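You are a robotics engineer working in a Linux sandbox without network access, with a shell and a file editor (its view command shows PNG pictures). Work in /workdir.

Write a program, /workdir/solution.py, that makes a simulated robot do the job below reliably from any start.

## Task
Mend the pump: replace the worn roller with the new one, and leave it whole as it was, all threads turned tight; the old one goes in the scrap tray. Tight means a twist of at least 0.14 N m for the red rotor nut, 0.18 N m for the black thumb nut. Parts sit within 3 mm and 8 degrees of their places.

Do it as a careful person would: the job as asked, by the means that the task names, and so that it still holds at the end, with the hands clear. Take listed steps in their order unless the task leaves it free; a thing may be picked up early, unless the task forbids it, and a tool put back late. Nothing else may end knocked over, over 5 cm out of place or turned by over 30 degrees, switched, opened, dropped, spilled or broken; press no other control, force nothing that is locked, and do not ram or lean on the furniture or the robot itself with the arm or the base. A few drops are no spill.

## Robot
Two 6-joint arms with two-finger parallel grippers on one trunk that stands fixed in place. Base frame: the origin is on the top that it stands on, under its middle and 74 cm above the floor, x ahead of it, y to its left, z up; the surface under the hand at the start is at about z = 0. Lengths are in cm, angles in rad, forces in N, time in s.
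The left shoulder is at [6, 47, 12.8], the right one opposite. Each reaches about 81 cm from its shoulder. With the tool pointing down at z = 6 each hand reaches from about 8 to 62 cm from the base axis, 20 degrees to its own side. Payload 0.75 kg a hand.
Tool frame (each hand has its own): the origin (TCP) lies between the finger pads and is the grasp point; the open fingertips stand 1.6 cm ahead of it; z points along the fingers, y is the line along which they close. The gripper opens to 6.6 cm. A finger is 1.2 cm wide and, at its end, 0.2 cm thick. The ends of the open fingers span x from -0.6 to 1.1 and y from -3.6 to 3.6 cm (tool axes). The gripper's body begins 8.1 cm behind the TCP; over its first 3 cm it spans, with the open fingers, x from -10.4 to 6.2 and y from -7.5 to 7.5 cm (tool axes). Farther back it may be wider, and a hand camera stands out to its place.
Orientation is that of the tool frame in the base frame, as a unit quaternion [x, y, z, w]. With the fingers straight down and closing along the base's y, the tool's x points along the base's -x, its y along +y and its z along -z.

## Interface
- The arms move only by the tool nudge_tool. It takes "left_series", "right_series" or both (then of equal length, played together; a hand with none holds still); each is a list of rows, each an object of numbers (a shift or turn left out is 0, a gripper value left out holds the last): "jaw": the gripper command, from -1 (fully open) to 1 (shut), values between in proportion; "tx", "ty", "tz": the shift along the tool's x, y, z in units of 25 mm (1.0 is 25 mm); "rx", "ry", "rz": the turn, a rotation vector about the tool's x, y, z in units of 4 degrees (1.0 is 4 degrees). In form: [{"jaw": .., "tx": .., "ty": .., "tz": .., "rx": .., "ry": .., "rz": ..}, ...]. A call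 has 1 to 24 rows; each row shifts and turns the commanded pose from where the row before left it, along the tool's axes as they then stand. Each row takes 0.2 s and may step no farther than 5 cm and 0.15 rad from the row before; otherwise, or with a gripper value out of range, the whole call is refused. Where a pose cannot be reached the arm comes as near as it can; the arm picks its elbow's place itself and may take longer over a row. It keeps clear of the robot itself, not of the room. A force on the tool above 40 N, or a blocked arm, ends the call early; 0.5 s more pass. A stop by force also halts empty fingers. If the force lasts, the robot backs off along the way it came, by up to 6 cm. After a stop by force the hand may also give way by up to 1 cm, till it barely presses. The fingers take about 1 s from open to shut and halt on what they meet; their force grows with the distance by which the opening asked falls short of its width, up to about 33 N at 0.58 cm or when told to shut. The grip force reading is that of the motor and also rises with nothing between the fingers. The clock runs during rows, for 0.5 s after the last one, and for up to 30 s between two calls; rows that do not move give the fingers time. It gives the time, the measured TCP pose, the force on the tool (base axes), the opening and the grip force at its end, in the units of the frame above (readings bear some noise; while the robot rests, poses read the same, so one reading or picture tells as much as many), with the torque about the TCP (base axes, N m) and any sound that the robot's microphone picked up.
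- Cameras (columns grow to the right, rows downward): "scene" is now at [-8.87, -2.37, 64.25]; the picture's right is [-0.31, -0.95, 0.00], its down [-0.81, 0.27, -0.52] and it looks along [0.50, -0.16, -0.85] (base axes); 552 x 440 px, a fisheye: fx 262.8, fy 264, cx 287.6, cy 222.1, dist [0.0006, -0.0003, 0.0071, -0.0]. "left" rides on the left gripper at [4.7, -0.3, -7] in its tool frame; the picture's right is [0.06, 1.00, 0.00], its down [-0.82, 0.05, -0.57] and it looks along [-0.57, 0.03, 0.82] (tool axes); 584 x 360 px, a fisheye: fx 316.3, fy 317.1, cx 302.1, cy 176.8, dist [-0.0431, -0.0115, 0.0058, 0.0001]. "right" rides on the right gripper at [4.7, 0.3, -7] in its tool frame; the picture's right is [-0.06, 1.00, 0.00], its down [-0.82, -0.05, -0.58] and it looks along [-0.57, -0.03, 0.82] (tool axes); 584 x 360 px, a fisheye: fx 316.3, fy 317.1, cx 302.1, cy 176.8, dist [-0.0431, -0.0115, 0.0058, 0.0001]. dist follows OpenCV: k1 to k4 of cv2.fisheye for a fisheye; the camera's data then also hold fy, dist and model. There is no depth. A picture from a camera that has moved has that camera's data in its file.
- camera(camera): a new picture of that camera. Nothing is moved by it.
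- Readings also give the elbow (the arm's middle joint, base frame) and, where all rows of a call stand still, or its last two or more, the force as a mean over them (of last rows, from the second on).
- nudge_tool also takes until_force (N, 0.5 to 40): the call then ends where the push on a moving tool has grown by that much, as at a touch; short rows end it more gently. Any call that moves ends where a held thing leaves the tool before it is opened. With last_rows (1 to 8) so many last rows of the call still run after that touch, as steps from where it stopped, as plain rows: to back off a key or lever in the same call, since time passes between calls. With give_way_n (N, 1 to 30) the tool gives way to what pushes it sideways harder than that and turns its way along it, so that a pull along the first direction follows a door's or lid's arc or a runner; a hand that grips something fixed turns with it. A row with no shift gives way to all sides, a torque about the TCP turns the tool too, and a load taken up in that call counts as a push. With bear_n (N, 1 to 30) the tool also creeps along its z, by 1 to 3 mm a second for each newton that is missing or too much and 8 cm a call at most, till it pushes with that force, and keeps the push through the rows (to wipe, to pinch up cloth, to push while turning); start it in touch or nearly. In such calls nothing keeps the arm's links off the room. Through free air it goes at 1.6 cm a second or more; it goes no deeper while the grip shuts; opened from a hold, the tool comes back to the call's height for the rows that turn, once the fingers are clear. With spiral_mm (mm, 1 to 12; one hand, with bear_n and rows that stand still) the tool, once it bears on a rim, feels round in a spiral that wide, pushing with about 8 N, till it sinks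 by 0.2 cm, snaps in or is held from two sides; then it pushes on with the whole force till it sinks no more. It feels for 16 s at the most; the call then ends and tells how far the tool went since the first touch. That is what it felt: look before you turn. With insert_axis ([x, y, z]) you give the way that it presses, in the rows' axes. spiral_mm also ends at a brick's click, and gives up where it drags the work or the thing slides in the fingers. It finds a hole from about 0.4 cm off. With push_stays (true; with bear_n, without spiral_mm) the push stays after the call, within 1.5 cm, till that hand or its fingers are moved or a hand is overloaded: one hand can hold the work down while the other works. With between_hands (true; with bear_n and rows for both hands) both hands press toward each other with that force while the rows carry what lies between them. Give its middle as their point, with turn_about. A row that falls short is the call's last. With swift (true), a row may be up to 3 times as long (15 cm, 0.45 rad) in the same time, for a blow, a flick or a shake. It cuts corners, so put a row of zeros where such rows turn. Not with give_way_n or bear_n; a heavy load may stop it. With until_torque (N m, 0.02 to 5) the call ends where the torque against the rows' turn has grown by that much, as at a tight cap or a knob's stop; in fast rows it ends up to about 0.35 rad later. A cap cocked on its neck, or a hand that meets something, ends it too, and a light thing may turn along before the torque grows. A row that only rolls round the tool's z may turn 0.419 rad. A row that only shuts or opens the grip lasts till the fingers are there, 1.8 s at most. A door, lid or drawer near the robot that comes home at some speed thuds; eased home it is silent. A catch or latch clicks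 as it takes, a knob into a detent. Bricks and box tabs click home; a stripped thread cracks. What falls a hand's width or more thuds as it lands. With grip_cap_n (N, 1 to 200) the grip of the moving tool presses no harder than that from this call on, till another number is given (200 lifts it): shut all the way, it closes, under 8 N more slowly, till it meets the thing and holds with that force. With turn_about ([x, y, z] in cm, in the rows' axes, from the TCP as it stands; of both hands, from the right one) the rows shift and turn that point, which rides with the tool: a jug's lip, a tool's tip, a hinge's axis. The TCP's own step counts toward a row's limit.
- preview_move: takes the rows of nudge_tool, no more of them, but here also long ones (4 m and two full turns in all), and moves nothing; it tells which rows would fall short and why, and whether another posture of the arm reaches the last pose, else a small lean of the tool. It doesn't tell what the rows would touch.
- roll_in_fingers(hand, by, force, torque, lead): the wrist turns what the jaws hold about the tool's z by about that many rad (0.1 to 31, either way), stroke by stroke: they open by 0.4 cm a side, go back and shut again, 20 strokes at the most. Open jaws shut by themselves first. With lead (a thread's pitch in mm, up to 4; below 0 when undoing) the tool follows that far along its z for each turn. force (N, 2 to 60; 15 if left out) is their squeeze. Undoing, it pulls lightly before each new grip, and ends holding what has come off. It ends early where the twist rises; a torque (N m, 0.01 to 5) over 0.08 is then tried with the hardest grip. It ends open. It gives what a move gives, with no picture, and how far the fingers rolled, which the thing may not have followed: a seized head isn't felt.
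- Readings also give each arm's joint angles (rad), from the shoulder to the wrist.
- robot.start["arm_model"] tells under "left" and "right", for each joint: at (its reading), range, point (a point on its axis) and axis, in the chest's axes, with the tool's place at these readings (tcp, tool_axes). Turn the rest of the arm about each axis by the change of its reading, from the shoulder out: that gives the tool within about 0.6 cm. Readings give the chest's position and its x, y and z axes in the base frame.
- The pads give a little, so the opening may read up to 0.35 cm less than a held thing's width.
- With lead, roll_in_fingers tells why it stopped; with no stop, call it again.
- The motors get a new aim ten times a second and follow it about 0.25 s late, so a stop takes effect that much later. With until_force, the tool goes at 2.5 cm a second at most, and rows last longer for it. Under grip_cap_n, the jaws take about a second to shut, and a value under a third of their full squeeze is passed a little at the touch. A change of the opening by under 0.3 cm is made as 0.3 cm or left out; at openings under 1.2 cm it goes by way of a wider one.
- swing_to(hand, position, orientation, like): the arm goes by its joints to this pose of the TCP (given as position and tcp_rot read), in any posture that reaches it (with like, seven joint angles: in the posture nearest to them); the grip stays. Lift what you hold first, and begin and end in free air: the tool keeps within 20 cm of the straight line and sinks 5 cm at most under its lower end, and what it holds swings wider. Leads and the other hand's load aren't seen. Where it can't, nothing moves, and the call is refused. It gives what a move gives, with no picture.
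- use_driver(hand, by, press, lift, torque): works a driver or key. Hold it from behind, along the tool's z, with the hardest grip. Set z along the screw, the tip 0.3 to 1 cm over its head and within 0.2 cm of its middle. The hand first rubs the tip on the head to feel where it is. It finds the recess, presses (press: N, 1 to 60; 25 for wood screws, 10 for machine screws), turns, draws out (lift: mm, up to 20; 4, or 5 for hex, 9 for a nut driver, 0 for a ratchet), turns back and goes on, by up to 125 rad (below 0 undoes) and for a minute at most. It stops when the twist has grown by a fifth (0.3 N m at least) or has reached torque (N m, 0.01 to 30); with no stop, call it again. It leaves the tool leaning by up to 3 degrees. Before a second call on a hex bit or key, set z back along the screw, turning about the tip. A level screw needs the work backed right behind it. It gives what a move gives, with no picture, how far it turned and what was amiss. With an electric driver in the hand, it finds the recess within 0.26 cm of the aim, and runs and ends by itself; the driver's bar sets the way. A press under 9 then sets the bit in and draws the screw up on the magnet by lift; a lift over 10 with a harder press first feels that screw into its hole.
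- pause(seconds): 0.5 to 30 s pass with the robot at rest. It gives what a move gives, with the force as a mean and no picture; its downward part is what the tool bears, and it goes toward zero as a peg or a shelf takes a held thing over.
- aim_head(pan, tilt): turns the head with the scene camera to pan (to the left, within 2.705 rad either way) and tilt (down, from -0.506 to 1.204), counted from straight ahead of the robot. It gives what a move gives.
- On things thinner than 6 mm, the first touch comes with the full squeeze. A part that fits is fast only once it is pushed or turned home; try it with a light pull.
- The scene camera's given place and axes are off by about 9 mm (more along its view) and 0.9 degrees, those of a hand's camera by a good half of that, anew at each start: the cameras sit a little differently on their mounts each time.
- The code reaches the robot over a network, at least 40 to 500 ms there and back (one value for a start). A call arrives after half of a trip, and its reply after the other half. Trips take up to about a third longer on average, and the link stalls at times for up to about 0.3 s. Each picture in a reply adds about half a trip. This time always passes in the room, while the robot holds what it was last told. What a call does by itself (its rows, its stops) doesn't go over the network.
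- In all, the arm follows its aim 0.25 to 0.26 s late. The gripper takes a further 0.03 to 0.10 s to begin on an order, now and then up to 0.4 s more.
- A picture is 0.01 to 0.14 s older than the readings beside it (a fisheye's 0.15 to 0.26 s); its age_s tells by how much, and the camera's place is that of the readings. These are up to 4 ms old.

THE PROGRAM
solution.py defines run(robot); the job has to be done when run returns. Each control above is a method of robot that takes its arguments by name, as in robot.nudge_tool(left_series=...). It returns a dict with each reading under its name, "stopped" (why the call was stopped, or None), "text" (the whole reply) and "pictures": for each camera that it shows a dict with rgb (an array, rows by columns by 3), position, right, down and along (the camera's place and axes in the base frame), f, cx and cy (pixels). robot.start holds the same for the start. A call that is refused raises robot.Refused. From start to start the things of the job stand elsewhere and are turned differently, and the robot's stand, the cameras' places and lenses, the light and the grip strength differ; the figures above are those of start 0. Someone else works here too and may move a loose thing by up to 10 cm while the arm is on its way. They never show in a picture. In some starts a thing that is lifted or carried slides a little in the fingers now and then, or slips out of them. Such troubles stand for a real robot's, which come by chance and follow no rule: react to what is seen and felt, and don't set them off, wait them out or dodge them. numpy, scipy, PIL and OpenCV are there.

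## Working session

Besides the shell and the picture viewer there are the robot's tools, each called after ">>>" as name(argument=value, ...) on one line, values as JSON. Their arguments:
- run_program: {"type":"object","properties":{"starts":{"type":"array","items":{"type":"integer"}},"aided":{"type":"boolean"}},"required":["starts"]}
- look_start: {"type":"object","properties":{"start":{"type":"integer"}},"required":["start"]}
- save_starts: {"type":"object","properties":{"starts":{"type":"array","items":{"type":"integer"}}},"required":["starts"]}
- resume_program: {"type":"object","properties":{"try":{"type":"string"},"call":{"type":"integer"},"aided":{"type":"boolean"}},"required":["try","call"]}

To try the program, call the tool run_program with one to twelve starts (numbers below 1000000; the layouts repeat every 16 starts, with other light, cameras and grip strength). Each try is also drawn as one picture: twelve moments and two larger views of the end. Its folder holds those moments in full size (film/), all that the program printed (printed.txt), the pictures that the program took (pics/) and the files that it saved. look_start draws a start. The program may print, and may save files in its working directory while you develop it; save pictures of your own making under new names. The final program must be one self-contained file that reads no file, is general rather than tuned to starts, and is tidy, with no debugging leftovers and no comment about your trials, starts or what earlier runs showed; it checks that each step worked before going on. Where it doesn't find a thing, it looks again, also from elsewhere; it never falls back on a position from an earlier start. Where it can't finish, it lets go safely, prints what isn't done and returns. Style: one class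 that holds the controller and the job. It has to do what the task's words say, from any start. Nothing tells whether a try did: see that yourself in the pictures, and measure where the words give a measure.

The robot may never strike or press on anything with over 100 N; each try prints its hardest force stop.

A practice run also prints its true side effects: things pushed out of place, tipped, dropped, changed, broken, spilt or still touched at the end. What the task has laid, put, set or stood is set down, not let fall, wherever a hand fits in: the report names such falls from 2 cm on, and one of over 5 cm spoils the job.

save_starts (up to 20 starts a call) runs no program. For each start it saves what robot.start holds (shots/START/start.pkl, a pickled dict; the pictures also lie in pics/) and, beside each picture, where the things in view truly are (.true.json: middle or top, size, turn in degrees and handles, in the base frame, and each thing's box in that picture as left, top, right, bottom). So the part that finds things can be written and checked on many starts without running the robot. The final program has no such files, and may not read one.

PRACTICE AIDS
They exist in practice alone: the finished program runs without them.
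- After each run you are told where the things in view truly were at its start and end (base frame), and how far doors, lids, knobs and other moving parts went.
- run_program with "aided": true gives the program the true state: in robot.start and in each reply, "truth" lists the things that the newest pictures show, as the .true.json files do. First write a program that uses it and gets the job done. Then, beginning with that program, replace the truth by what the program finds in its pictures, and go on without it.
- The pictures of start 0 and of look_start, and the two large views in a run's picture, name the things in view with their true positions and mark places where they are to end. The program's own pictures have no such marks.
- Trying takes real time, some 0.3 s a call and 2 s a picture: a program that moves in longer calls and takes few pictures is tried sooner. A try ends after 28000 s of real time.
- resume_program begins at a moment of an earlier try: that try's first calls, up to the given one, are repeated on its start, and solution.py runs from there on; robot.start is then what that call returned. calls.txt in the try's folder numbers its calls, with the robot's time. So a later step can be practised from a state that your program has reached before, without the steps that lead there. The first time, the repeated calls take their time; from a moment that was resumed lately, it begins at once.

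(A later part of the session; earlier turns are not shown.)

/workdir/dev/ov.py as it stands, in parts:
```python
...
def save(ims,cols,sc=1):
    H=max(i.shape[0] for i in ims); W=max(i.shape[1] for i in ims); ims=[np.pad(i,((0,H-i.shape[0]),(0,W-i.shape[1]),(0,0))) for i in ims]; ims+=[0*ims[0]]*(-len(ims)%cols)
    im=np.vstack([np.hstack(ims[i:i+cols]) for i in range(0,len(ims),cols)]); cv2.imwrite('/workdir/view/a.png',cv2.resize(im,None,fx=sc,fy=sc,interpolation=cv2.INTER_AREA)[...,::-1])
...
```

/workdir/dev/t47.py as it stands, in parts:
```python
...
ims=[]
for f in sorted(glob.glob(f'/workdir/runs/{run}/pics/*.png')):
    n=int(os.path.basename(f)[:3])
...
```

>>> run_program(starts=[128,129,130,131,132,134,135,136,137,139,141,142])

```text
start 128: the program ran to its end; ended at 952 s after 453 calls; force stops 0; side effects: none; picture: runs/033_start128/film.png
truly, at the start (base frame, cm): steel rotor middle [29.7, 3.0, 7.3], turned -90.0 degrees; roller middle [38.5, -5.6, 1.1], turned 44.0 degrees; blue rotor disc middle [29.7, 3.0, 8.9], turned -90.0 degrees; amber pump guard middle [29.7, 3.0, 11.7], turned -90.0 degrees; black thumb nut middle [29.7, 9.0, 13.0], turned -90.0 degrees; black thumb nut middle [29.7, -3.0, 13.0], turned -90.0 degrees; worn roller middle [27.8, 3.0, 7.3], turned -90.0 degrees; scrap tray top [30.2, -16.6, 0.4], turned -41.0 degrees; scrap tray middle [30.2, -16.6, 1.4], turned -41.0 degrees; leaflet middle [51.5, 9.6, 13.3], turned -90.0 degrees; filling nozzle middle [27.2, 40.2, 3.4], turned 90.0 degrees; green piston middle [32.2, 40.2, 4.0], turned 90.0 degrees; filling nozzle middle [27.2, 45.0, 3.4], turned 90.0 degrees; red piston middle [32.2, 45.0, 4.0], turned 90.0 degrees; grey parts block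 middle [29.7, 45.0, 1.4], turned -90.0 degrees; purple nozzle cap middle [19.7, 45.0, 0.8], turned 90.0 degrees
truly, at the end (base frame, cm): steel rotor middle [29.7, 3.0, 7.3], turned -88.0 degrees; roller middle [27.9, 2.9, 7.3], turned -107.0 degrees; roller middle [29.8, 1.1, 7.3], turned -88.0 degrees; blue rotor disc middle [29.7, 3.0, 8.9], turned -90.0 degrees; amber pump guard middle [29.7, 3.0, 11.7], turned -90.0 degrees; black thumb nut middle [29.7, 9.0, 13.0], turned 70.0 degrees; black thumb nut middle [29.7, -3.0, 13.0], turned 169.0 degrees; worn roller middle [30.4, -16.5, 1.5], turned -99.0 degrees; scrap tray top [30.2, -16.6, 0.4], turned -41.0 degrees; green piston middle [32.2, 40.2, 4.0], turned 90.0 degrees; filling nozzle middle [27.2, 40.2, 3.4], turned 90.0 degrees; red piston middle [32.2, 45.0, 4.0], turned 90.0 degrees; filling nozzle middle [27.2, 45.0, 3.4], turned 90.0 degrees; yellow piston middle [32.2, 49.8, 4.0], turned 90.0 degrees; grey parts block middle [29.7, 45.0, 1.4], turned -90.0 degrees; filling nozzle middle [27.2, 49.8, 3.4], turned 90.0 degrees
The pump is mended.

start 129: the program ran to its end; ended at 844 s after 382 calls; force stops 0; side effects: none; picture: runs/033_start129/film.png
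truly, at the start (base frame, cm): steel rotor middle [29.7, -7.0, 7.3], turned -90.0 degrees; roller middle [8.6, -7.2, 1.1], turned -86.0 degrees; blue rotor disc middle [29.7, -7.0, 8.9], turned -90.0 degrees; amber pump guard middle [29.7, -7.0, 11.7], turned -90.0 degrees; black thumb nut middle [29.7, -1.0, 13.0], turned -90.0 degrees; black thumb nut middle [29.7, -13.0, 13.0], turned -90.0 degrees; scrap tray top [31.8, -25.9, 0.4], turned -110.0 degrees; yellow piston middle [32.2, 39.8, 4.0], turned 90.0 degrees; leaflet middle [53.6, 59.0, 13.3], turned -90.0 degrees; red piston middle [32.2, 35.0, 4.0], turned 90.0 degrees; filling nozzle middle [27.2, 39.8, 3.4], turned 90.0 degrees; scrap tray middle [31.8, -25.9, 1.4], turned -110.0 degrees; filling nozzle middle [27.2, 35.0, 3.4], turned 90.0 degrees; green piston middle [32.2, 30.2, 4.0], turned 90.0 degrees; grey parts block middle [29.7, 35.0, 1.4], turned -90.0 degrees; filling nozzle middle [27.2, 30.2, 3.4], turned 90.0 degrees
truly, at the end (base frame, cm): steel rotor middle [29.7, -7.0, 7.3], turned -90.0 degrees; roller middle [27.8, -7.0, 7.3], turned -55.0 degrees; blue rotor disc middle [29.7, -7.0, 8.9], turned -90.0 degrees; amber pump guard middle [29.7, -7.0, 11.7], turned -90.0 degrees; black thumb nut middle [29.7, -1.0, 13.0], turned 172.0 degrees; black thumb nut middle [29.7, -13.0, 13.0], turned 123.0 degrees; worn roller middle [31.9, -25.9, 1.5], turned -104.0 degrees; scrap tray top [31.8, -25.9, 0.4], turned -110.0 degrees; green piston middle [32.2, 30.2, 4.0], turned 90.0 degrees; red piston middle [32.2, 35.0, 4.0], turned 90.0 degrees; filling nozzle middle [27.2, 30.2, 3.4], turned 90.0 degrees; filling nozzle middle [27.2, 35.0, 3.4], turned 90.0 degrees; yellow piston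 middle [32.2, 39.8, 4.0], turned 90.0 degrees; filling nozzle middle [27.2, 39.8, 3.4], turned 90.0 degrees; grey parts block middle [29.7, 35.0, 1.4], turned -90.0 degrees; scrap tray middle [31.8, -25.9, 1.4], turned -110.0 degrees
The pump is mended.

start 130: the program ran to its end; ended at 879 s after 465 calls; force stops 0; side effects: none; picture: runs/033_start130/film.png
truly, at the start (base frame, cm): steel rotor middle [29.7, 3.0, 7.3], turned -90.0 degrees; roller middle [38.5, 6.0, 1.1], turned -127.0 degrees; blue rotor disc middle [29.7, 3.0, 8.9], turned -90.0 degrees; amber pump guard middle [29.7, 3.0, 11.7], turned -90.0 degrees; black thumb nut middle [29.7, 9.0, 13.0], turned -90.0 degrees; black thumb nut middle [29.7, -3.0, 13.0], turned -90.0 degrees; worn roller middle [27.8, 3.0, 7.3], turned -90.0 degrees; scrap tray top [19.9, -13.8, 0.4], turned 153.0 degrees; scrap tray middle [19.9, -13.8, 1.4], turned 153.0 degrees; leaflet middle [52.2, 3.7, 13.3], turned -89.0 degrees; green piston middle [32.2, 40.2, 4.0], turned 90.0 degrees; filling nozzle middle [27.2, 40.2, 3.4], turned 90.0 degrees; red piston middle [32.2, 45.0, 4.0], turned 90.0 degrees; filling nozzle middle [27.2, 45.0, 3.4], turned 90.0 degrees; grey parts block middle [29.7, 45.0, 1.4], turned -90.0 degrees; yellow piston middle [32.2, 49.8, 4.0], turned 90.0 degrees
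truly, at the end (base frame, cm): steel rotor middle [29.7, 3.0, 7.3], turned -89.0 degrees; roller middle [27.8, 2.9, 7.3], turned 40.0 degrees; roller middle [29.8, 1.1, 7.3], turned -89.0 degrees; blue rotor disc middle [29.7, 3.0, 8.9], turned -90.0 degrees; amber pump guard middle [29.7, 3.0, 11.7], turned -90.0 degrees; black thumb nut middle [29.7, 9.0, 13.0], turned 80.0 degrees; black thumb nut middle [29.7, -3.0, 13.0], turned 179.0 degrees; worn roller middle [19.7, -13.8, 1.5], turned -41.0 degrees; scrap tray top [19.9, -13.8, 0.4], turned 153.0 degrees; green piston middle [32.2, 40.2, 4.0], turned 90.0 degrees; filling nozzle middle [27.2, 40.2, 3.4], turned 90.0 degrees; red piston middle [32.2, 45.0, 4.0], turned 90.0 degrees; filling nozzle middle [27.2, 45.0, 3.4], turned 90.0 degrees; yellow piston middle [32.2, 49.8, 4.0], turned 90.0 degrees; grey parts block middle [29.7, 45.0, 1.4], turned -90.0 degrees; filling nozzle middle [27.2, 49.8, 3.4], turned 90.0 degrees
scrap the worn roller: the worn roller is no longer where it was
The pump is mended.

start 131: the program ran to its end; ended at 835 s after 417 calls; force stops 0; side effects: none; picture: runs/033_start131/film.png
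truly, at the start (base frame, cm): steel rotor middle [29.7, 3.0, 7.3], turned -90.0 degrees; roller middle [20.8, 6.4, 1.1], turned 77.0 degrees; blue rotor disc middle [29.7, 3.0, 8.9], turned -90.0 degrees; amber pump guard middle [29.7, 3.0, 11.7], turned -90.0 degrees; black thumb nut middle [29.7, 9.0, 13.0], turned -90.0 degrees; black thumb nut middle [29.7, -3.0, 13.0], turned -90.0 degrees; worn roller middle [27.8, 3.0, 7.3], turned -90.0 degrees; scrap tray top [23.4, -15.1, 0.4], turned -126.0 degrees; scrap tray middle [23.4, -15.1, 1.4], turned -126.0 degrees; leaflet middle [53.6, 3.0, 13.3], turned -90.0 degrees; green piston middle [32.2, 40.2, 4.0], turned 90.0 degrees; filling nozzle middle [27.2, 40.2, 3.4], turned 90.0 degrees; red piston middle [32.2, 45.0, 4.0], turned 90.0 degrees; filling nozzle middle [27.2, 45.0, 3.4], turned 90.0 degrees; grey parts block middle [29.7, 45.0, 1.4], turned -90.0 degrees; yellow piston middle [32.2, 49.8, 4.0], turned 90.0 degrees
truly, at the end (base frame, cm): steel rotor middle [29.7, 3.0, 7.3], turned -89.0 degrees; roller middle [27.9, 3.0, 7.3], turned -118.0 degrees; blue rotor disc middle [29.7, 3.0, 8.9], turned -89.0 degrees; amber pump guard middle [29.7, 3.0, 11.7], turned -90.0 degrees; black thumb nut middle [29.7, 9.0, 13.0], turned 144.0 degrees; black thumb nut middle [29.7, -3.0, 13.0], turned 141.0 degrees; worn roller middle [23.1, -14.8, 1.5], turned -155.0 degrees; scrap tray top [23.4, -15.1, 0.4], turned -126.0 degrees; green piston middle [32.2, 40.2, 4.0], turned 90.0 degrees; filling nozzle middle [27.2, 40.2, 3.4], turned 90.0 degrees; red piston middle [32.2, 45.0, 4.0], turned 90.0 degrees; filling nozzle middle [27.2, 45.0, 3.4], turned 90.0 degrees; yellow piston middle [32.2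, 49.8, 4.0], turned 90.0 degrees; grey parts block middle [29.7, 45.0, 1.4], turned -90.0 degrees; filling nozzle middle [27.2, 49.8, 3.4], turned 90.0 degrees; purple nozzle cap middle [19.7, 45.0, 0.8], turned 90.0 degrees
The pump is mended.

start 132: the program ran to its end; ended at 832 s after 422 calls; force stops 0; side effects: none; picture: runs/033_start132/film.png
truly, at the start (base frame, cm): steel rotor middle [34.7, 3.0, 7.3], turned -90.0 degrees; roller middle [18.2, -1.2, 1.1], turned 141.0 degrees; blue rotor disc middle [34.7, 3.0, 8.9], turned -90.0 degrees; amber pump guard middle [34.7, 3.0, 11.7], turned -90.0 degrees; black thumb nut middle [34.7, 9.0, 13.0], turned -90.0 degrees; black thumb nut middle [34.7, -3.0, 13.0], turned -90.0 degrees; worn roller middle [32.8, 3.0, 7.3], turned -90.0 degrees; scrap tray top [24.2, -13.1, 0.4], turned 73.0 degrees; scrap tray middle [24.2, -13.1, 1.4], turned 73.0 degrees; leaflet middle [51.9, -2.0, 13.3], turned -86.0 degrees; filling nozzle middle [32.2, 40.2, 3.4], turned 90.0 degrees; green piston middle [37.2, 40.2, 4.0], turned 90.0 degrees; filling nozzle middle [32.2, 45.0, 3.4], turned 90.0 degrees; red piston middle [37.2, 45.0, 4.0], turned 90.0 degrees; grey parts block middle [34.7, 45.0, 1.4], turned -90.0 degrees; purple nozzle cap middle [24.7, 45.0, 0.8], turned 90.0 degrees
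truly, at the end (base frame, cm): steel rotor middle [34.7, 3.0, 7.3], turned -92.0 degrees; roller middle [32.9, 3.1, 7.3], turned -145.0 degrees; roller middle [34.7, 1.1, 7.3], turned -93.0 degrees; blue rotor disc middle [34.8, 3.0, 8.9], turned -90.0 degrees; amber pump guard middle [34.6, 3.0, 11.7], turned -90.0 degrees; black thumb nut middle [34.7, 9.0, 13.0], turned 62.0 degrees; black thumb nut middle [34.7, -3.0, 13.0], turned -62.0 degrees; worn roller middle [24.2, -13.3, 1.5], turned 103.0 degrees; scrap tray top [24.2, -13.1, 0.4], turned 73.0 degrees; filling nozzle middle [32.2, 40.2, 3.4], turned 90.0 degrees; green piston middle [37.2, 40.2, 4.0], turned 90.0 degrees; filling nozzle middle [32.2, 45.0, 3.4], turned 90.0 degrees; red piston middle [37.2, 45.0, 4.0], turned 90.0 degrees; grey parts block middle [34.7, 45.0, 1.4], turned -90.0 degrees; filling nozzle middle [32.2, 49.8, 3.4], turned 90.0 degrees; yellow piston middle [37.2, 49.8, 4.0], turned 90.0 degrees
The pump is mended.

start 134: the program ran to its end; ended at 859 s after 430 calls; force stops 0; side effects: none; picture: runs/033_start134/film.png
truly, at the start (base frame, cm): steel rotor middle [34.7, -7.0, 7.3], turned -90.0 degrees; roller middle [35.9, -21.9, 1.1], turned -122.0 degrees; roller middle [36.6, -7.0, 7.3], turned -90.0 degrees; roller middle [34.7, -5.1, 7.3], turned -90.0 degrees; blue rotor disc middle [34.7, -7.0, 8.9], turned -90.0 degrees; amber pump guard middle [34.7, -7.0, 11.7], turned -90.0 degrees; black thumb nut middle [34.7, -1.0, 13.0], turned -90.0 degrees; black thumb nut middle [34.7, -13.0, 13.0], turned -90.0 degrees; worn roller middle [32.8, -7.0, 7.3], turned -90.0 degrees; scrap tray top [40.6, -34.6, 0.4], turned -84.0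 degrees; yellow piston middle [37.2, 39.8, 4.0], turned 90.0 degrees; filling nozzle middle [32.2, 39.8, 3.4], turned 90.0 degrees; red piston middle [37.2, 35.0, 4.0], turned 90.0 degrees; filling nozzle middle [32.2, 35.0, 3.4], turned 90.0 degrees; green piston middle [37.2, 30.2, 4.0], turned 90.0 degrees; leaflet middle [58.6, 59.0, 13.3], turned -90.0 degrees
truly, at the end (base frame, cm): steel rotor middle [34.7, -7.0, 7.3], turned -89.0 degrees; roller middle [32.8, -7.0, 7.3], turned -62.0 degrees; blue rotor disc middle [34.7, -7.0, 8.9], turned -89.0 degrees; amber pump guard middle [34.7, -7.0, 11.7], turned -90.0 degrees; black thumb nut middle [34.7, -1.0, 13.0], turned -128.0 degrees; black thumb nut middle [34.7, -13.0, 13.0], turned 72.0 degrees; worn roller middle [40.3, -34.5, 1.5], turned 89.0 degrees; scrap tray top [40.6, -34.6, 0.4], turned -84.0 degrees; filling nozzle middle [32.2, 35.0, 3.4], turned 90.0 degrees; green piston middle [37.2, 30.2, 4.0], turned 90.0 degrees; red piston middle [37.2, 35.0, 4.0], turned 90.0 degrees; filling nozzle middle [32.2, 39.8, 3.4], turned 90.0 degrees; yellow piston middle [37.2, 39.8, 4.0], turned 90.0 degrees; grey parts block middle [34.7, 35.0, 1.4], turned -90.0 degrees; scrap tray middle [40.6, -34.6, 1.4], turned -84.0 degrees; purple nozzle cap middle [24.7, 35.0, 0.8], turned 90.0 degrees
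fit the disc: the right hand can't fit the disc as it holds it
The pump is mended.

start 135: the program ran to its end; ended at 972 s after 472 calls; force stops 0; side effects: none; picture: runs/033_start135/film.png
truly, at the start (base frame, cm): steel rotor middle [34.7, 3.0, 7.3], turned -90.0 degrees; roller middle [42.0, -8.1, 1.1], turned 91.0 degrees; blue rotor disc middle [34.7, 3.0, 8.9], turned -90.0 degrees; amber pump guard middle [34.7, 3.0, 11.7], turned -90.0 degrees; black thumb nut middle [34.7, 9.0, 13.0], turned -90.0 degrees; black thumb nut middle [34.7, -3.0, 13.0], turned -90.0 degrees; worn roller middle [32.8, 3.0, 7.3], turned -90.0 degrees; scrap tray top [29.5, -30.0, 0.4], turned 42.0 degrees; scrap tray middle [29.5, -30.0, 1.4], turned 42.0 degrees; leaflet middle [56.6, 1.3, 13.3], turned -94.0 degrees; yellow pump cylinder middle [-2.3, -13.5, 2.8], turned -86.0 degrees; filling nozzle middle [32.2, 40.2, 3.4], turned 90.0 degrees; green piston middle [37.2, 40.2, 4.0], turned 90.0 degrees; filling nozzle middle [32.2, 45.0, 3.4], turned 90.0 degrees; red piston middle [37.2, 45.0, 4.0], turned 90.0 degrees
truly, at the end (base frame, cm): steel rotor middle [34.7, 3.0, 7.3], turned -89.0 degrees; roller middle [32.8, 3.0, 7.3], turned 179.0 degrees; roller middle [34.7, 1.1, 7.3], turned -89.0 degrees; blue rotor disc middle [34.7, 2.9, 8.9], turned -90.0 degrees; amber pump guard middle [34.7, 3.0, 11.7], turned -90.0 degrees; black thumb nut middle [34.7, 9.0, 13.0], turned -170.0 degrees; black thumb nut middle [34.7, -3.0, 13.0], turned -65.0 degrees; worn roller middle [29.8, -30.0, 1.5], turned 179.0 degrees; scrap tray top [29.5, -30.0, 0.4], turned 42.0 degrees; filling nozzle middle [32.2, 40.2, 3.4], turned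 90.0 degrees; green piston middle [37.2, 40.2, 4.0], turned 90.0 degrees; filling nozzle middle [32.2, 45.0, 3.4], turned 90.0 degrees; red piston middle [37.2, 45.0, 4.0], turned 90.0 degrees; scrap tray middle [29.5, -30.0, 1.4], turned 42.0 degrees; grey parts block middle [34.7, 45.0, 1.4], turned -90.0 degrees; filling nozzle middle [32.2, 49.8, 3.4], turned 90.0 degrees
fit the disc: the disc is no longer where it was
The pump is mended.

start 136: the program ran to its end; ended at 721 s after 402 calls; force stops 0; side effects: none; picture: runs/033_start136/film.png
truly, at the start (base frame, cm): steel rotor middle [29.7, -2.0, 7.3], turned -90.0 degrees; roller middle [20.7, -26.0, 1.1], turned -84.0 degrees; blue rotor disc middle [29.7, -2.0, 8.9], turned -90.0 degrees; amber pump guard middle [29.7, -2.0, 11.7], turned -90.0 degrees; black thumb nut middle [29.7, 4.0, 13.0], turned -90.0 degrees; black thumb nut middle [29.7, -8.0, 13.0], turned -90.0 degrees; worn roller middle [27.8, -2.0, 7.3], turned -90.0 degrees; scrap tray top [33.6, -24.8, 0.4], turned -93.0 degrees; scrap tray middle [33.6, -24.8, 1.4], turned -93.0 degrees; leaflet middle [53.6, -2.0, 13.3], turned -90.0 degrees; filling nozzle middle [27.2, 35.2, 3.4], turned 90.0 degrees; green piston middle [32.2, 35.2, 4.0], turned 90.0 degrees; filling nozzle middle [27.2, 40.0, 3.4], turned 90.0 degrees; red piston middle [32.2, 40.0, 4.0], turned 90.0 degrees; grey parts block middle [29.7, 40.0, 1.4], turned -90.0 degrees; purple nozzle cap middle [19.7, 40.0, 0.8], turned 90.0 degrees
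truly, at the end (base frame, cm): steel rotor middle [29.7, -2.0, 7.3], turned -89.0 degrees; roller middle [27.9, -2.0, 7.3], turned -127.0 degrees; blue rotor disc middle [29.7, -2.0, 8.9], turned -90.0 degrees; amber pump guard middle [29.7, -2.0, 11.7], turned -90.0 degrees; black thumb nut middle [29.7, 4.0, 13.0], turned 91.0 degrees; black thumb nut middle [29.7, -8.0, 13.0], turned -166.0 degrees; worn roller middle [33.2, -25.0, 1.5], turned -99.0 degrees; scrap tray top [33.6, -24.8, 0.4], turned -93.0 degrees; green piston middle [32.2, 35.2, 4.0], turned 90.0 degrees; filling nozzle middle [27.2, 35.2, 3.4], turned 90.0 degrees; red piston middle [32.2, 40.0, 4.0], turned 90.0 degrees; filling nozzle middle [27.2, 40.0, 3.4], turned 90.0 degrees; yellow piston middle [32.2, 44.8, 4.0], turned 90.0 degrees; filling nozzle middle [27.2, 44.8, 3.4], turned 90.0 degrees; grey parts block middle [29.7, 40.0, 1.4], turned -90.0 degrees; scrap tray middle [33.6, -24.8, 1.4], turned -93.0 degrees
take off the guard: the guard slipped out of the fingers
The pump is mended.

start 137: the program ran to its end; ended at 722 s after 392 calls; force stops 0; side effects: none; picture: runs/033_start137/film.png
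truly, at the start (base frame, cm): steel rotor middle [34.7, -2.0, 7.3], turned -90.0 degrees; roller middle [39.6, -13.8, 1.1], turned 142.0 degrees; blue rotor disc middle [34.7, -2.0, 8.9], turned -90.0 degrees; amber pump guard middle [34.7, -2.0, 11.7], turned -90.0 degrees; black thumb nut middle [34.7, 4.0, 13.0], turned -90.0 degrees; black thumb nut middle [34.7, -8.0, 13.0], turned -90.0 degrees; worn roller middle [32.8, -2.0, 7.3], turned -90.0 degrees; scrap tray top [35.0, -26.4, 0.4], turned -133.0 degrees; scrap tray middle [35.0, -26.4, 1.4], turned -133.0 degrees; leaflet middle [54.6, 5.9, 13.3], turned -83.0 degrees; filling nozzle middle [32.2, 35.2, 3.4], turned 90.0 degrees; green piston middle [37.2, 35.2, 4.0], turned 90.0 degrees; filling nozzle middle [32.2, 40.0, 3.4], turned 90.0 degrees; red piston middle [37.2, 40.0, 4.0], turned 90.0 degrees; purple nozzle cap middle [24.7, 40.0, 0.8], turned 90.0 degrees; grey parts block middle [34.7, 40.0, 1.4], turned -90.0 degrees
truly, at the end (base frame, cm): steel rotor middle [34.7, -2.0, 7.3], turned -90.0 degrees; roller middle [32.8, -1.9, 7.3], turned -176.0 degrees; blue rotor disc middle [34.7, -2.0, 8.9], turned -90.0 degrees; amber pump guard middle [34.7, -2.0, 11.7], turned -90.0 degrees; black thumb nut middle [34.7, 4.0, 13.0], turned 71.0 degrees; black thumb nut middle [34.7, -8.0, 13.0], turned 162.0 degrees; worn roller middle [35.3, -26.6, 1.5], turned -117.0 degrees; scrap tray top [35.0, -26.4, 0.4], turned -133.0 degrees; filling nozzle middle [32.2, 35.2, 3.4], turned 90.0 degrees; green piston middle [37.2, 35.2, 4.0], turned 90.0 degrees; filling nozzle middle [32.2, 40.0, 3.4], turned 90.0 degrees; red piston middle [37.2, 40.0, 4.0], turned 90.0 degrees; filling nozzle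 middle [32.2, 44.8, 3.4], turned 90.0 degrees; yellow piston middle [37.2, 44.8, 4.0], turned 90.0 degrees; grey parts block middle [34.7, 40.0, 1.4], turned -90.0 degrees; scrap tray middle [35.0, -26.4, 1.4], turned -133.0 degrees
The pump is mended.

start 139: the program ran to its end; ended at 860 s after 449 calls; force stops 0; side effects: none; picture: runs/033_start139/film.png
truly, at the start (base frame, cm): steel rotor middle [34.7, 3.0, 7.3], turned -90.0 degrees; roller middle [39.3, 18.7, 1.1], turned 130.0 degrees; blue rotor disc middle [34.7, 3.0, 8.9], turned -90.0 degrees; amber pump guard middle [34.7, 3.0, 11.7], turned -90.0 degrees; black thumb nut middle [34.7, 9.0, 13.0], turned -90.0 degrees; black thumb nut middle [34.7, -3.0, 13.0], turned -90.0 degrees; worn roller middle [32.8, 3.0, 7.3], turned -90.0 degrees; scrap tray top [21.2, -13.4, 0.4], turned 123.0 degrees; scrap tray middle [21.2, -13.4, 1.4], turned 123.0 degrees; leaflet middle [54.0, -8.2, 13.3], turned -82.0 degrees; filling nozzle middle [32.2, 40.2, 3.4], turned 90.0 degrees; green piston middle [37.2, 40.2, 4.0], turned 90.0 degrees; yellow pump cylinder middle [-2.3, -13.5, 2.8], turned -86.0 degrees; filling nozzle middle [32.2, 45.0, 3.4], turned 90.0 degrees; red piston middle [37.2, 45.0, 4.0], turned 90.0 degrees; purple nozzle cap middle [24.7, 45.0, 0.8], turned 90.0 degrees
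truly, at the end (base frame, cm): steel rotor middle [34.7, 3.0, 7.3], turned -89.0 degrees; roller middle [32.8, 3.0, 7.3], turned -78.0 degrees; roller middle [34.7, 1.1, 7.3], turned -89.0 degrees; blue rotor disc middle [34.7, 3.0, 8.9], turned -89.0 degrees; amber pump guard middle [34.7, 3.1, 11.7], turned -90.0 degrees; black thumb nut middle [34.7, 9.0, 13.0], turned 65.0 degrees; black thumb nut middle [34.7, -3.0, 13.0], turned -122.0 degrees; worn roller middle [21.3, -13.5, 1.5], turned -177.0 degrees; scrap tray top [21.2, -13.3, 0.4], turned 123.0 degrees; filling nozzle middle [32.2, 40.2, 3.4], turned 90.0 degrees; green piston middle [37.2, 40.2, 4.0], turned 90.0 degrees; filling nozzle middle [32.2, 45.0, 3.4], turned 90.0 degrees; red piston middle [37.2, 45.0, 4.0], turned 90.0 degrees; grey parts block middle [34.7, 45.0, 1.4], turned -90.0 degrees; filling nozzle middle [32.2, 49.8, 3.4], turned 90.0 degrees; yellow piston middle [37.2, 49.8, 4.0], turned 90.0 degrees
The pump is mended.

start 141: the program ran to its end; ended at 831 s after 450 calls; force stops 0; side effects: none; picture: runs/033_start141/film.png
truly, at the start (base frame, cm): steel rotor middle [34.7, 3.0, 7.3], turned -90.0 degrees; roller middle [44.5, 2.1, 1.1], turned 138.0 degrees; blue rotor disc middle [34.7, 3.0, 8.9], turned -90.0 degrees; amber pump guard middle [34.7, 3.0, 11.7], turned -90.0 degrees; black thumb nut middle [34.7, 9.0, 13.0], turned -90.0 degrees; black thumb nut middle [34.7, -3.0, 13.0], turned -90.0 degrees; worn roller middle [32.8, 3.0, 7.3], turned -90.0 degrees; scrap tray top [18.3, -7.2, 0.4], turned -68.0 degrees; scrap tray middle [18.3, -7.2, 1.4], turned -68.0 degrees; filling nozzle middle [32.2, 40.2, 3.4], turned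 90.0 degrees; green piston middle [37.2, 40.2, 4.0], turned 90.0 degrees; leaflet middle [58.6, 3.0, 13.3], turned -90.0 degrees; filling nozzle middle [32.2, 45.0, 3.4], turned 90.0 degrees; red piston middle [37.2, 45.0, 4.0], turned 90.0 degrees; yellow pump cylinder middle [-2.3, -13.5, 2.8], turned -86.0 degrees; grey parts block middle [34.7, 45.0, 1.4], turned -90.0 degrees
truly, at the end (base frame, cm): steel rotor middle [34.7, 3.0, 7.3], turned -89.0 degrees; roller middle [32.8, 2.9, 7.3], turned -144.0 degrees; roller middle [34.8, 1.1, 7.3], turned -89.0 degrees; blue rotor disc middle [34.7, 3.0, 8.9], turned -90.0 degrees; amber pump guard middle [34.7, 3.1, 11.7], turned -90.0 degrees; black thumb nut middle [34.7, 9.0, 13.0], turned -77.0 degrees; black thumb nut middle [34.7, -3.0, 13.0], turned -113.0 degrees; worn roller middle [18.3, -7.4, 1.5], turned 157.0 degrees; scrap tray top [18.3, -7.2, 0.4], turned -68.0 degrees; filling nozzle middle [32.2, 40.2, 3.4], turned 90.0 degrees; green piston middle [37.2, 40.2, 4.0], turned 90.0 degrees; filling nozzle middle [32.2, 45.0, 3.4], turned 90.0 degrees; red piston middle [37.2, 45.0, 4.0], turned 90.0 degrees; grey parts block middle [34.7, 45.0, 1.4], turned -90.0 degrees; filling nozzle middle [32.2, 49.8, 3.4], turned 90.0 degrees; yellow piston middle [37.2, 49.8, 4.0], turned 90.0 degrees
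The pump is mended.

start 142: the program ran to its end; ended at 825 s after 418 calls; force stops 0; side effects: none; picture: runs/033_start142/film.png
truly, at the start (base frame, cm): steel rotor middle [34.7, -2.0, 7.3], turned -90.0 degrees; roller middle [45.1, 2.3, 1.1], turned -150.0 degrees; blue rotor disc middle [34.7, -2.0, 8.9], turned -90.0 degrees; amber pump guard middle [34.7, -2.0, 11.7], turned -90.0 degrees; black thumb nut middle [34.7, 4.0, 13.0], turned -90.0 degrees; black thumb nut middle [34.7, -8.0, 13.0], turned -90.0 degrees; worn roller middle [32.8, -2.0, 7.3], turned -90.0 degrees; scrap tray top [39.1, -19.8, 0.4], turned 19.0 degrees; scrap tray middle [39.1, -19.8, 1.4], turned 19.0 degrees; leaflet middle [58.6, -2.0, 13.3], turned -90.0 degrees; filling nozzle middle [32.2, 35.2, 3.4], turned 90.0 degrees; green piston middle [37.2, 35.2, 4.0], turned 90.0 degrees; filling nozzle middle [32.2, 40.0, 3.4], turned 90.0 degrees; yellow pump cylinder middle [-2.3, -18.5, 2.8], turned -86.0 degrees; red piston middle [37.2, 40.0, 4.0], turned 90.0 degrees; grey parts block middle [34.7, 40.0, 1.4], turned -90.0 degrees
truly, at the end (base frame, cm): steel rotor middle [34.7, -2.0, 7.3], turned -92.0 degrees; roller middle [32.9, -1.9, 7.3], turned -27.0 degrees; roller middle [34.7, -3.9, 7.3], turned -93.0 degrees; blue rotor disc middle [34.7, -2.0, 8.9], turned -91.0 degrees; amber pump guard middle [34.7, -2.0, 11.7], turned -90.0 degrees; black thumb nut middle [34.7, 4.0, 13.0], turned 71.0 degrees; black thumb nut middle [34.7, -8.0, 13.0], turned 64.0 degrees; worn roller middle [38.6, -19.4, 1.5], turned -137.0 degrees; scrap tray top [39.1, -19.8, 0.4], turned 19.0 degrees; filling nozzle middle [32.2, 35.2, 3.4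], turned 90.0 degrees; green piston middle [37.2, 35.2, 4.0], turned 90.0 degrees; filling nozzle middle [32.2, 40.0, 3.4], turned 90.0 degrees; red piston middle [37.2, 40.0, 4.0], turned 90.0 degrees; filling nozzle middle [32.2, 44.8, 3.4], turned 90.0 degrees; yellow piston middle [37.2, 44.8, 4.0], turned 90.0 degrees; grey parts block middle [34.7, 40.0, 1.4], turned -90.0 degrees
The pump is mended.
```

```bash
cd /workdir
cat > dev/t49.py <<'E'
from ov import *
from PIL import Image
ims=[]
for r in sorted(glob.glob('/workdir/runs/033_*')):
    fs=[f for f in sorted(glob.glob(r+'/pics/*.png')) if 'scene' not in f]; pick=None
    for f in fs[len(fs)//2:]:
        im=np.array(Image.open(f).convert('RGB')); a=im[:200,200:400].astype(int)
        red=((a[...,0]>1.9*a[...,1])&(a[...,0]>1.7*a[...,2])&(a[...,1]<a[...,2]*1.35)&(a[...,0]>60)).sum(); blue=((a[...,2]>1.7*a[...,0])&(a[...,2]>1.5*a[...,1])&(a[...,2]>60)).sum()
        if red>800 and blue>1500: pick=im,f
    im=np.ascontiguousarray(pick[0][:260,120:480]); cv2.putText(im,r[-3:]+' #'+os.path.basename(pick[1])[:3],(5,250),0,0.8,(255,255,0),2); ims.append(im)
save(ims,4,1)
E
dev/R t49.py; cp view/a.png view/b.png
cat > dev/t50.py <<'E'
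from ov import *
from PIL import Image
ims=[]
for run,lo,hi,n in (('033_start136',112,150,10),):
    fs=[f for f in sorted(glob.glob(f'/workdir/runs/{run}/pics/*.png')) if lo<=int(os.path.basename(f)[:3])<=hi][:n]
    for f in fs:
        im=np.array(Image.open(f).convert('RGB'))[:360]; cv2.putText(im,os.path.basename(f)[:-4],(5,25),0,0.9,(255,255,0),2); ims.append(im)
save(ims,5,0.5)
E
dev/R t50.py; for s in 130 134 135; do echo $s; ls runs/033_start$s/pics | grep png | sed 's/.png//; s/_right/r/; s/_left/l/; s/_scene/S/' | tr '\n' ' '; echo; done
```

```text
130
000l 000r 000S 007S 009r 012r 014r 017r 019r 023l 026l 028l 031l 033l 036l 063l 065S 067l 078r 106r 108S 110r 120l 127l 129S 131l 139l 166l 168S 171l 178l 184l 186S 188l 195l 197l 205l 207S 208S 210l 218r 221r 223S 225r 227S 230r 232r 234r 236r 240r 244r 245r 252r 254S 256r 258r 261l 264r 267r 269r 272r 276l 280l 282l 284l 289l 292l 294l 296l 304l 309l 311l 313l 315l 318l 320l 322l 325l 328l 330l 332l 336l 338l 340l 342l 345l 348l 351l 355l 357l 371l 384l 386l 388l 390l 394l 396l 398l 401l 407l 410r 412r 414r 417r 420r 422r 424r 426r 441r 454r 458l 460l 462l 468l 470l 472l 477l 479l 493l 507l 508S 511r 
134
000l 000r 000S 007S 009r 012r 014r 017r 019r 023l 026l 028l 031l 033l 037r 065r 067S 069r 079r 109r 111S 115r 122r 128r 130S 132r 140r 163r 166S 168r 177r 183r 185S 187r 194r 196r 205r 207S 210r 211r 218r 222S 224r 226r 228r 231r 233r 235r 237r 241r 246r 248r 250r 252r 256r 258r 261r 263r 267r 268S 276r 278r 280r 285r 287r 289r 291r 294r 296r 300r 302r 304r 307r 310r 313r 315r 319r 321r 336r 349r 351r 354r 356r 359r 361r 363r 367r 372r 375r 377r 380r 383r 386r 388r 391r 393r 408r 420r 422r 424r 426r 429r 432r 434r 439r 441r 455r 468r 469S 471S 474r 
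135
000l 000r 000S 007S 009r 012r 014r 017r 019r 024l 026l 029l 031l 034l 036l 065l 067S 069l 079r 109r 111S 113r 122l 128l 130S 132l 140l 163l 166S 169l 177l 183l 185S 187l 194l 196l 201l 203S 204S 206l 214r 217r 219r 221r 227r 229r 230r 238r 240S 242r 244r 246r 250r 253r 255r 257r 263r 264S 266r 275l 278l 280l 284l 286l 288l 290l 292l 297l 300l 302l 304l 306l 308l 310l 313l 315l 317l 319l 324l 326l 328l 332l 334l 336l 338l 341l 344l 346l 353l 355l 369l 380l 382l 384l 386l 389l 391l 393l 398l 404l 407r 410r 412r 414r 417r 421r 423r 426r 428r 457r 469r 472l 474l 476l 479l 481l 483l 486l 488l 504l 516l 517S 520r 
```

View /workdir/view/b.png

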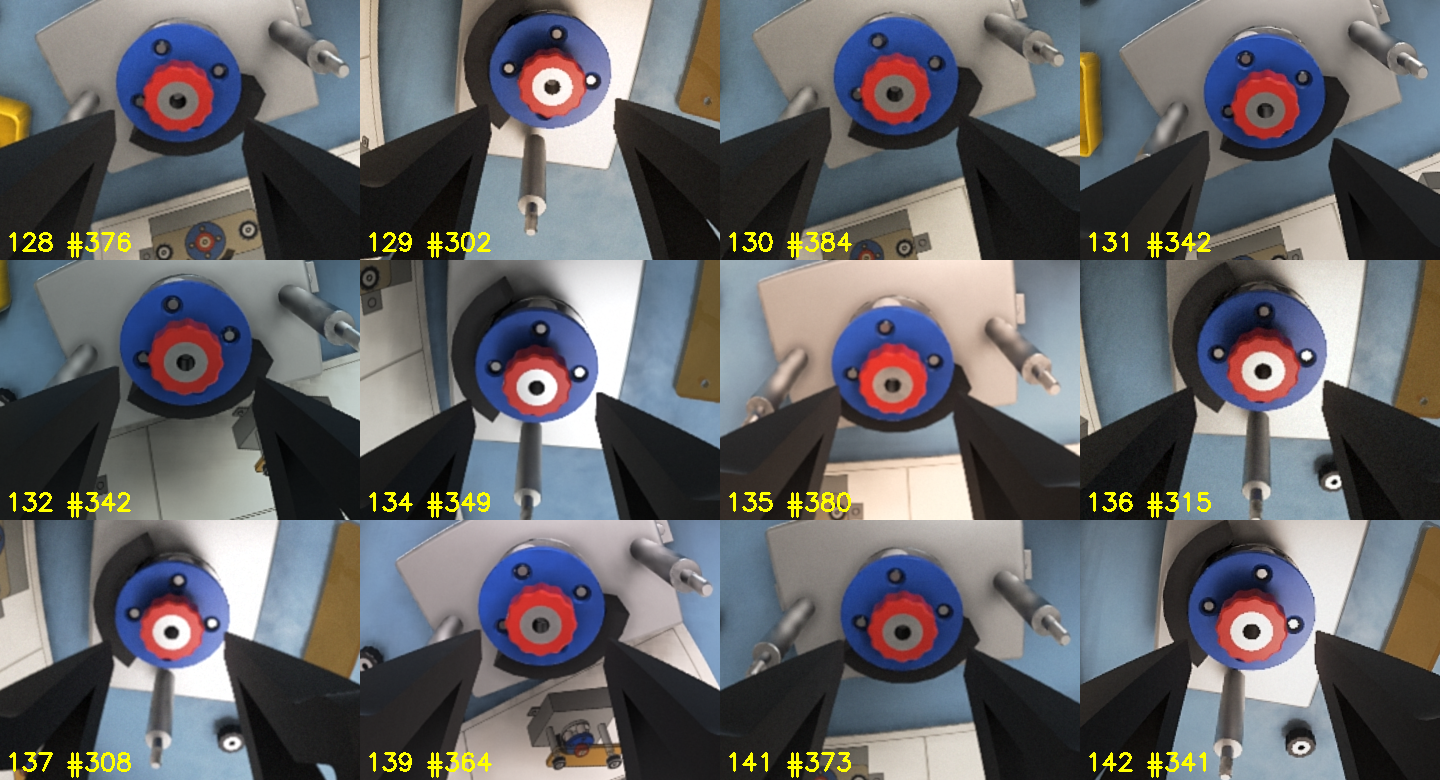

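View /workdir/view/a.png

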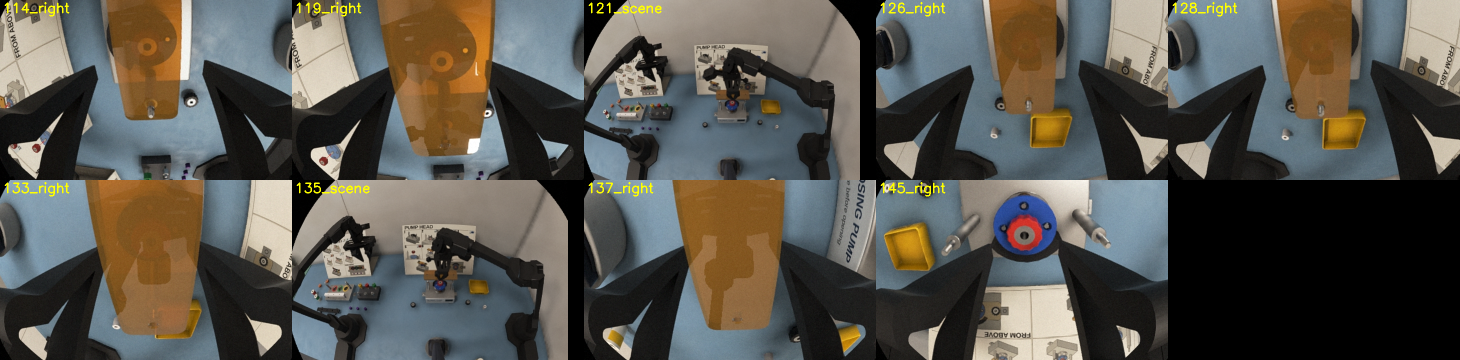

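```bash
cd /workdir; cat > dev/t50.py <<'E'
from ov import *
from PIL import Image
ims=[]
for run,ns in (('130',(218,221,223,227,230)),('134',(261,263,267,287,300)),('135',(300,302,304,306,308))):
    for n in ns:
        f=glob.glob(f'/workdir/runs/033_start{run}/pics/{n}_*.png')[0]
        im=np.array(Image.open(f).convert('RGB'))[:360]; cv2.putText(im,run+' '+os.path.basename(f)[:-4],(5,25),0,0.9,(255,255,0),2); ims.append(im)
save(ims,5,0.5)
E
dev/R t50.py; cmp final.py solution.py && cmp solution.py runs/033_start128/solution.py && echo same; grep -nE 'open\(|pickle|truth|DEV|import ' solution.py
```

```text
same
7:from itertools import product
8:from types import SimpleNamespace
10:import cv2
11:import numpy as np
12:from scipy.ndimage import binary_fill_holes
13:from scipy.spatial.transform import Rotation
```

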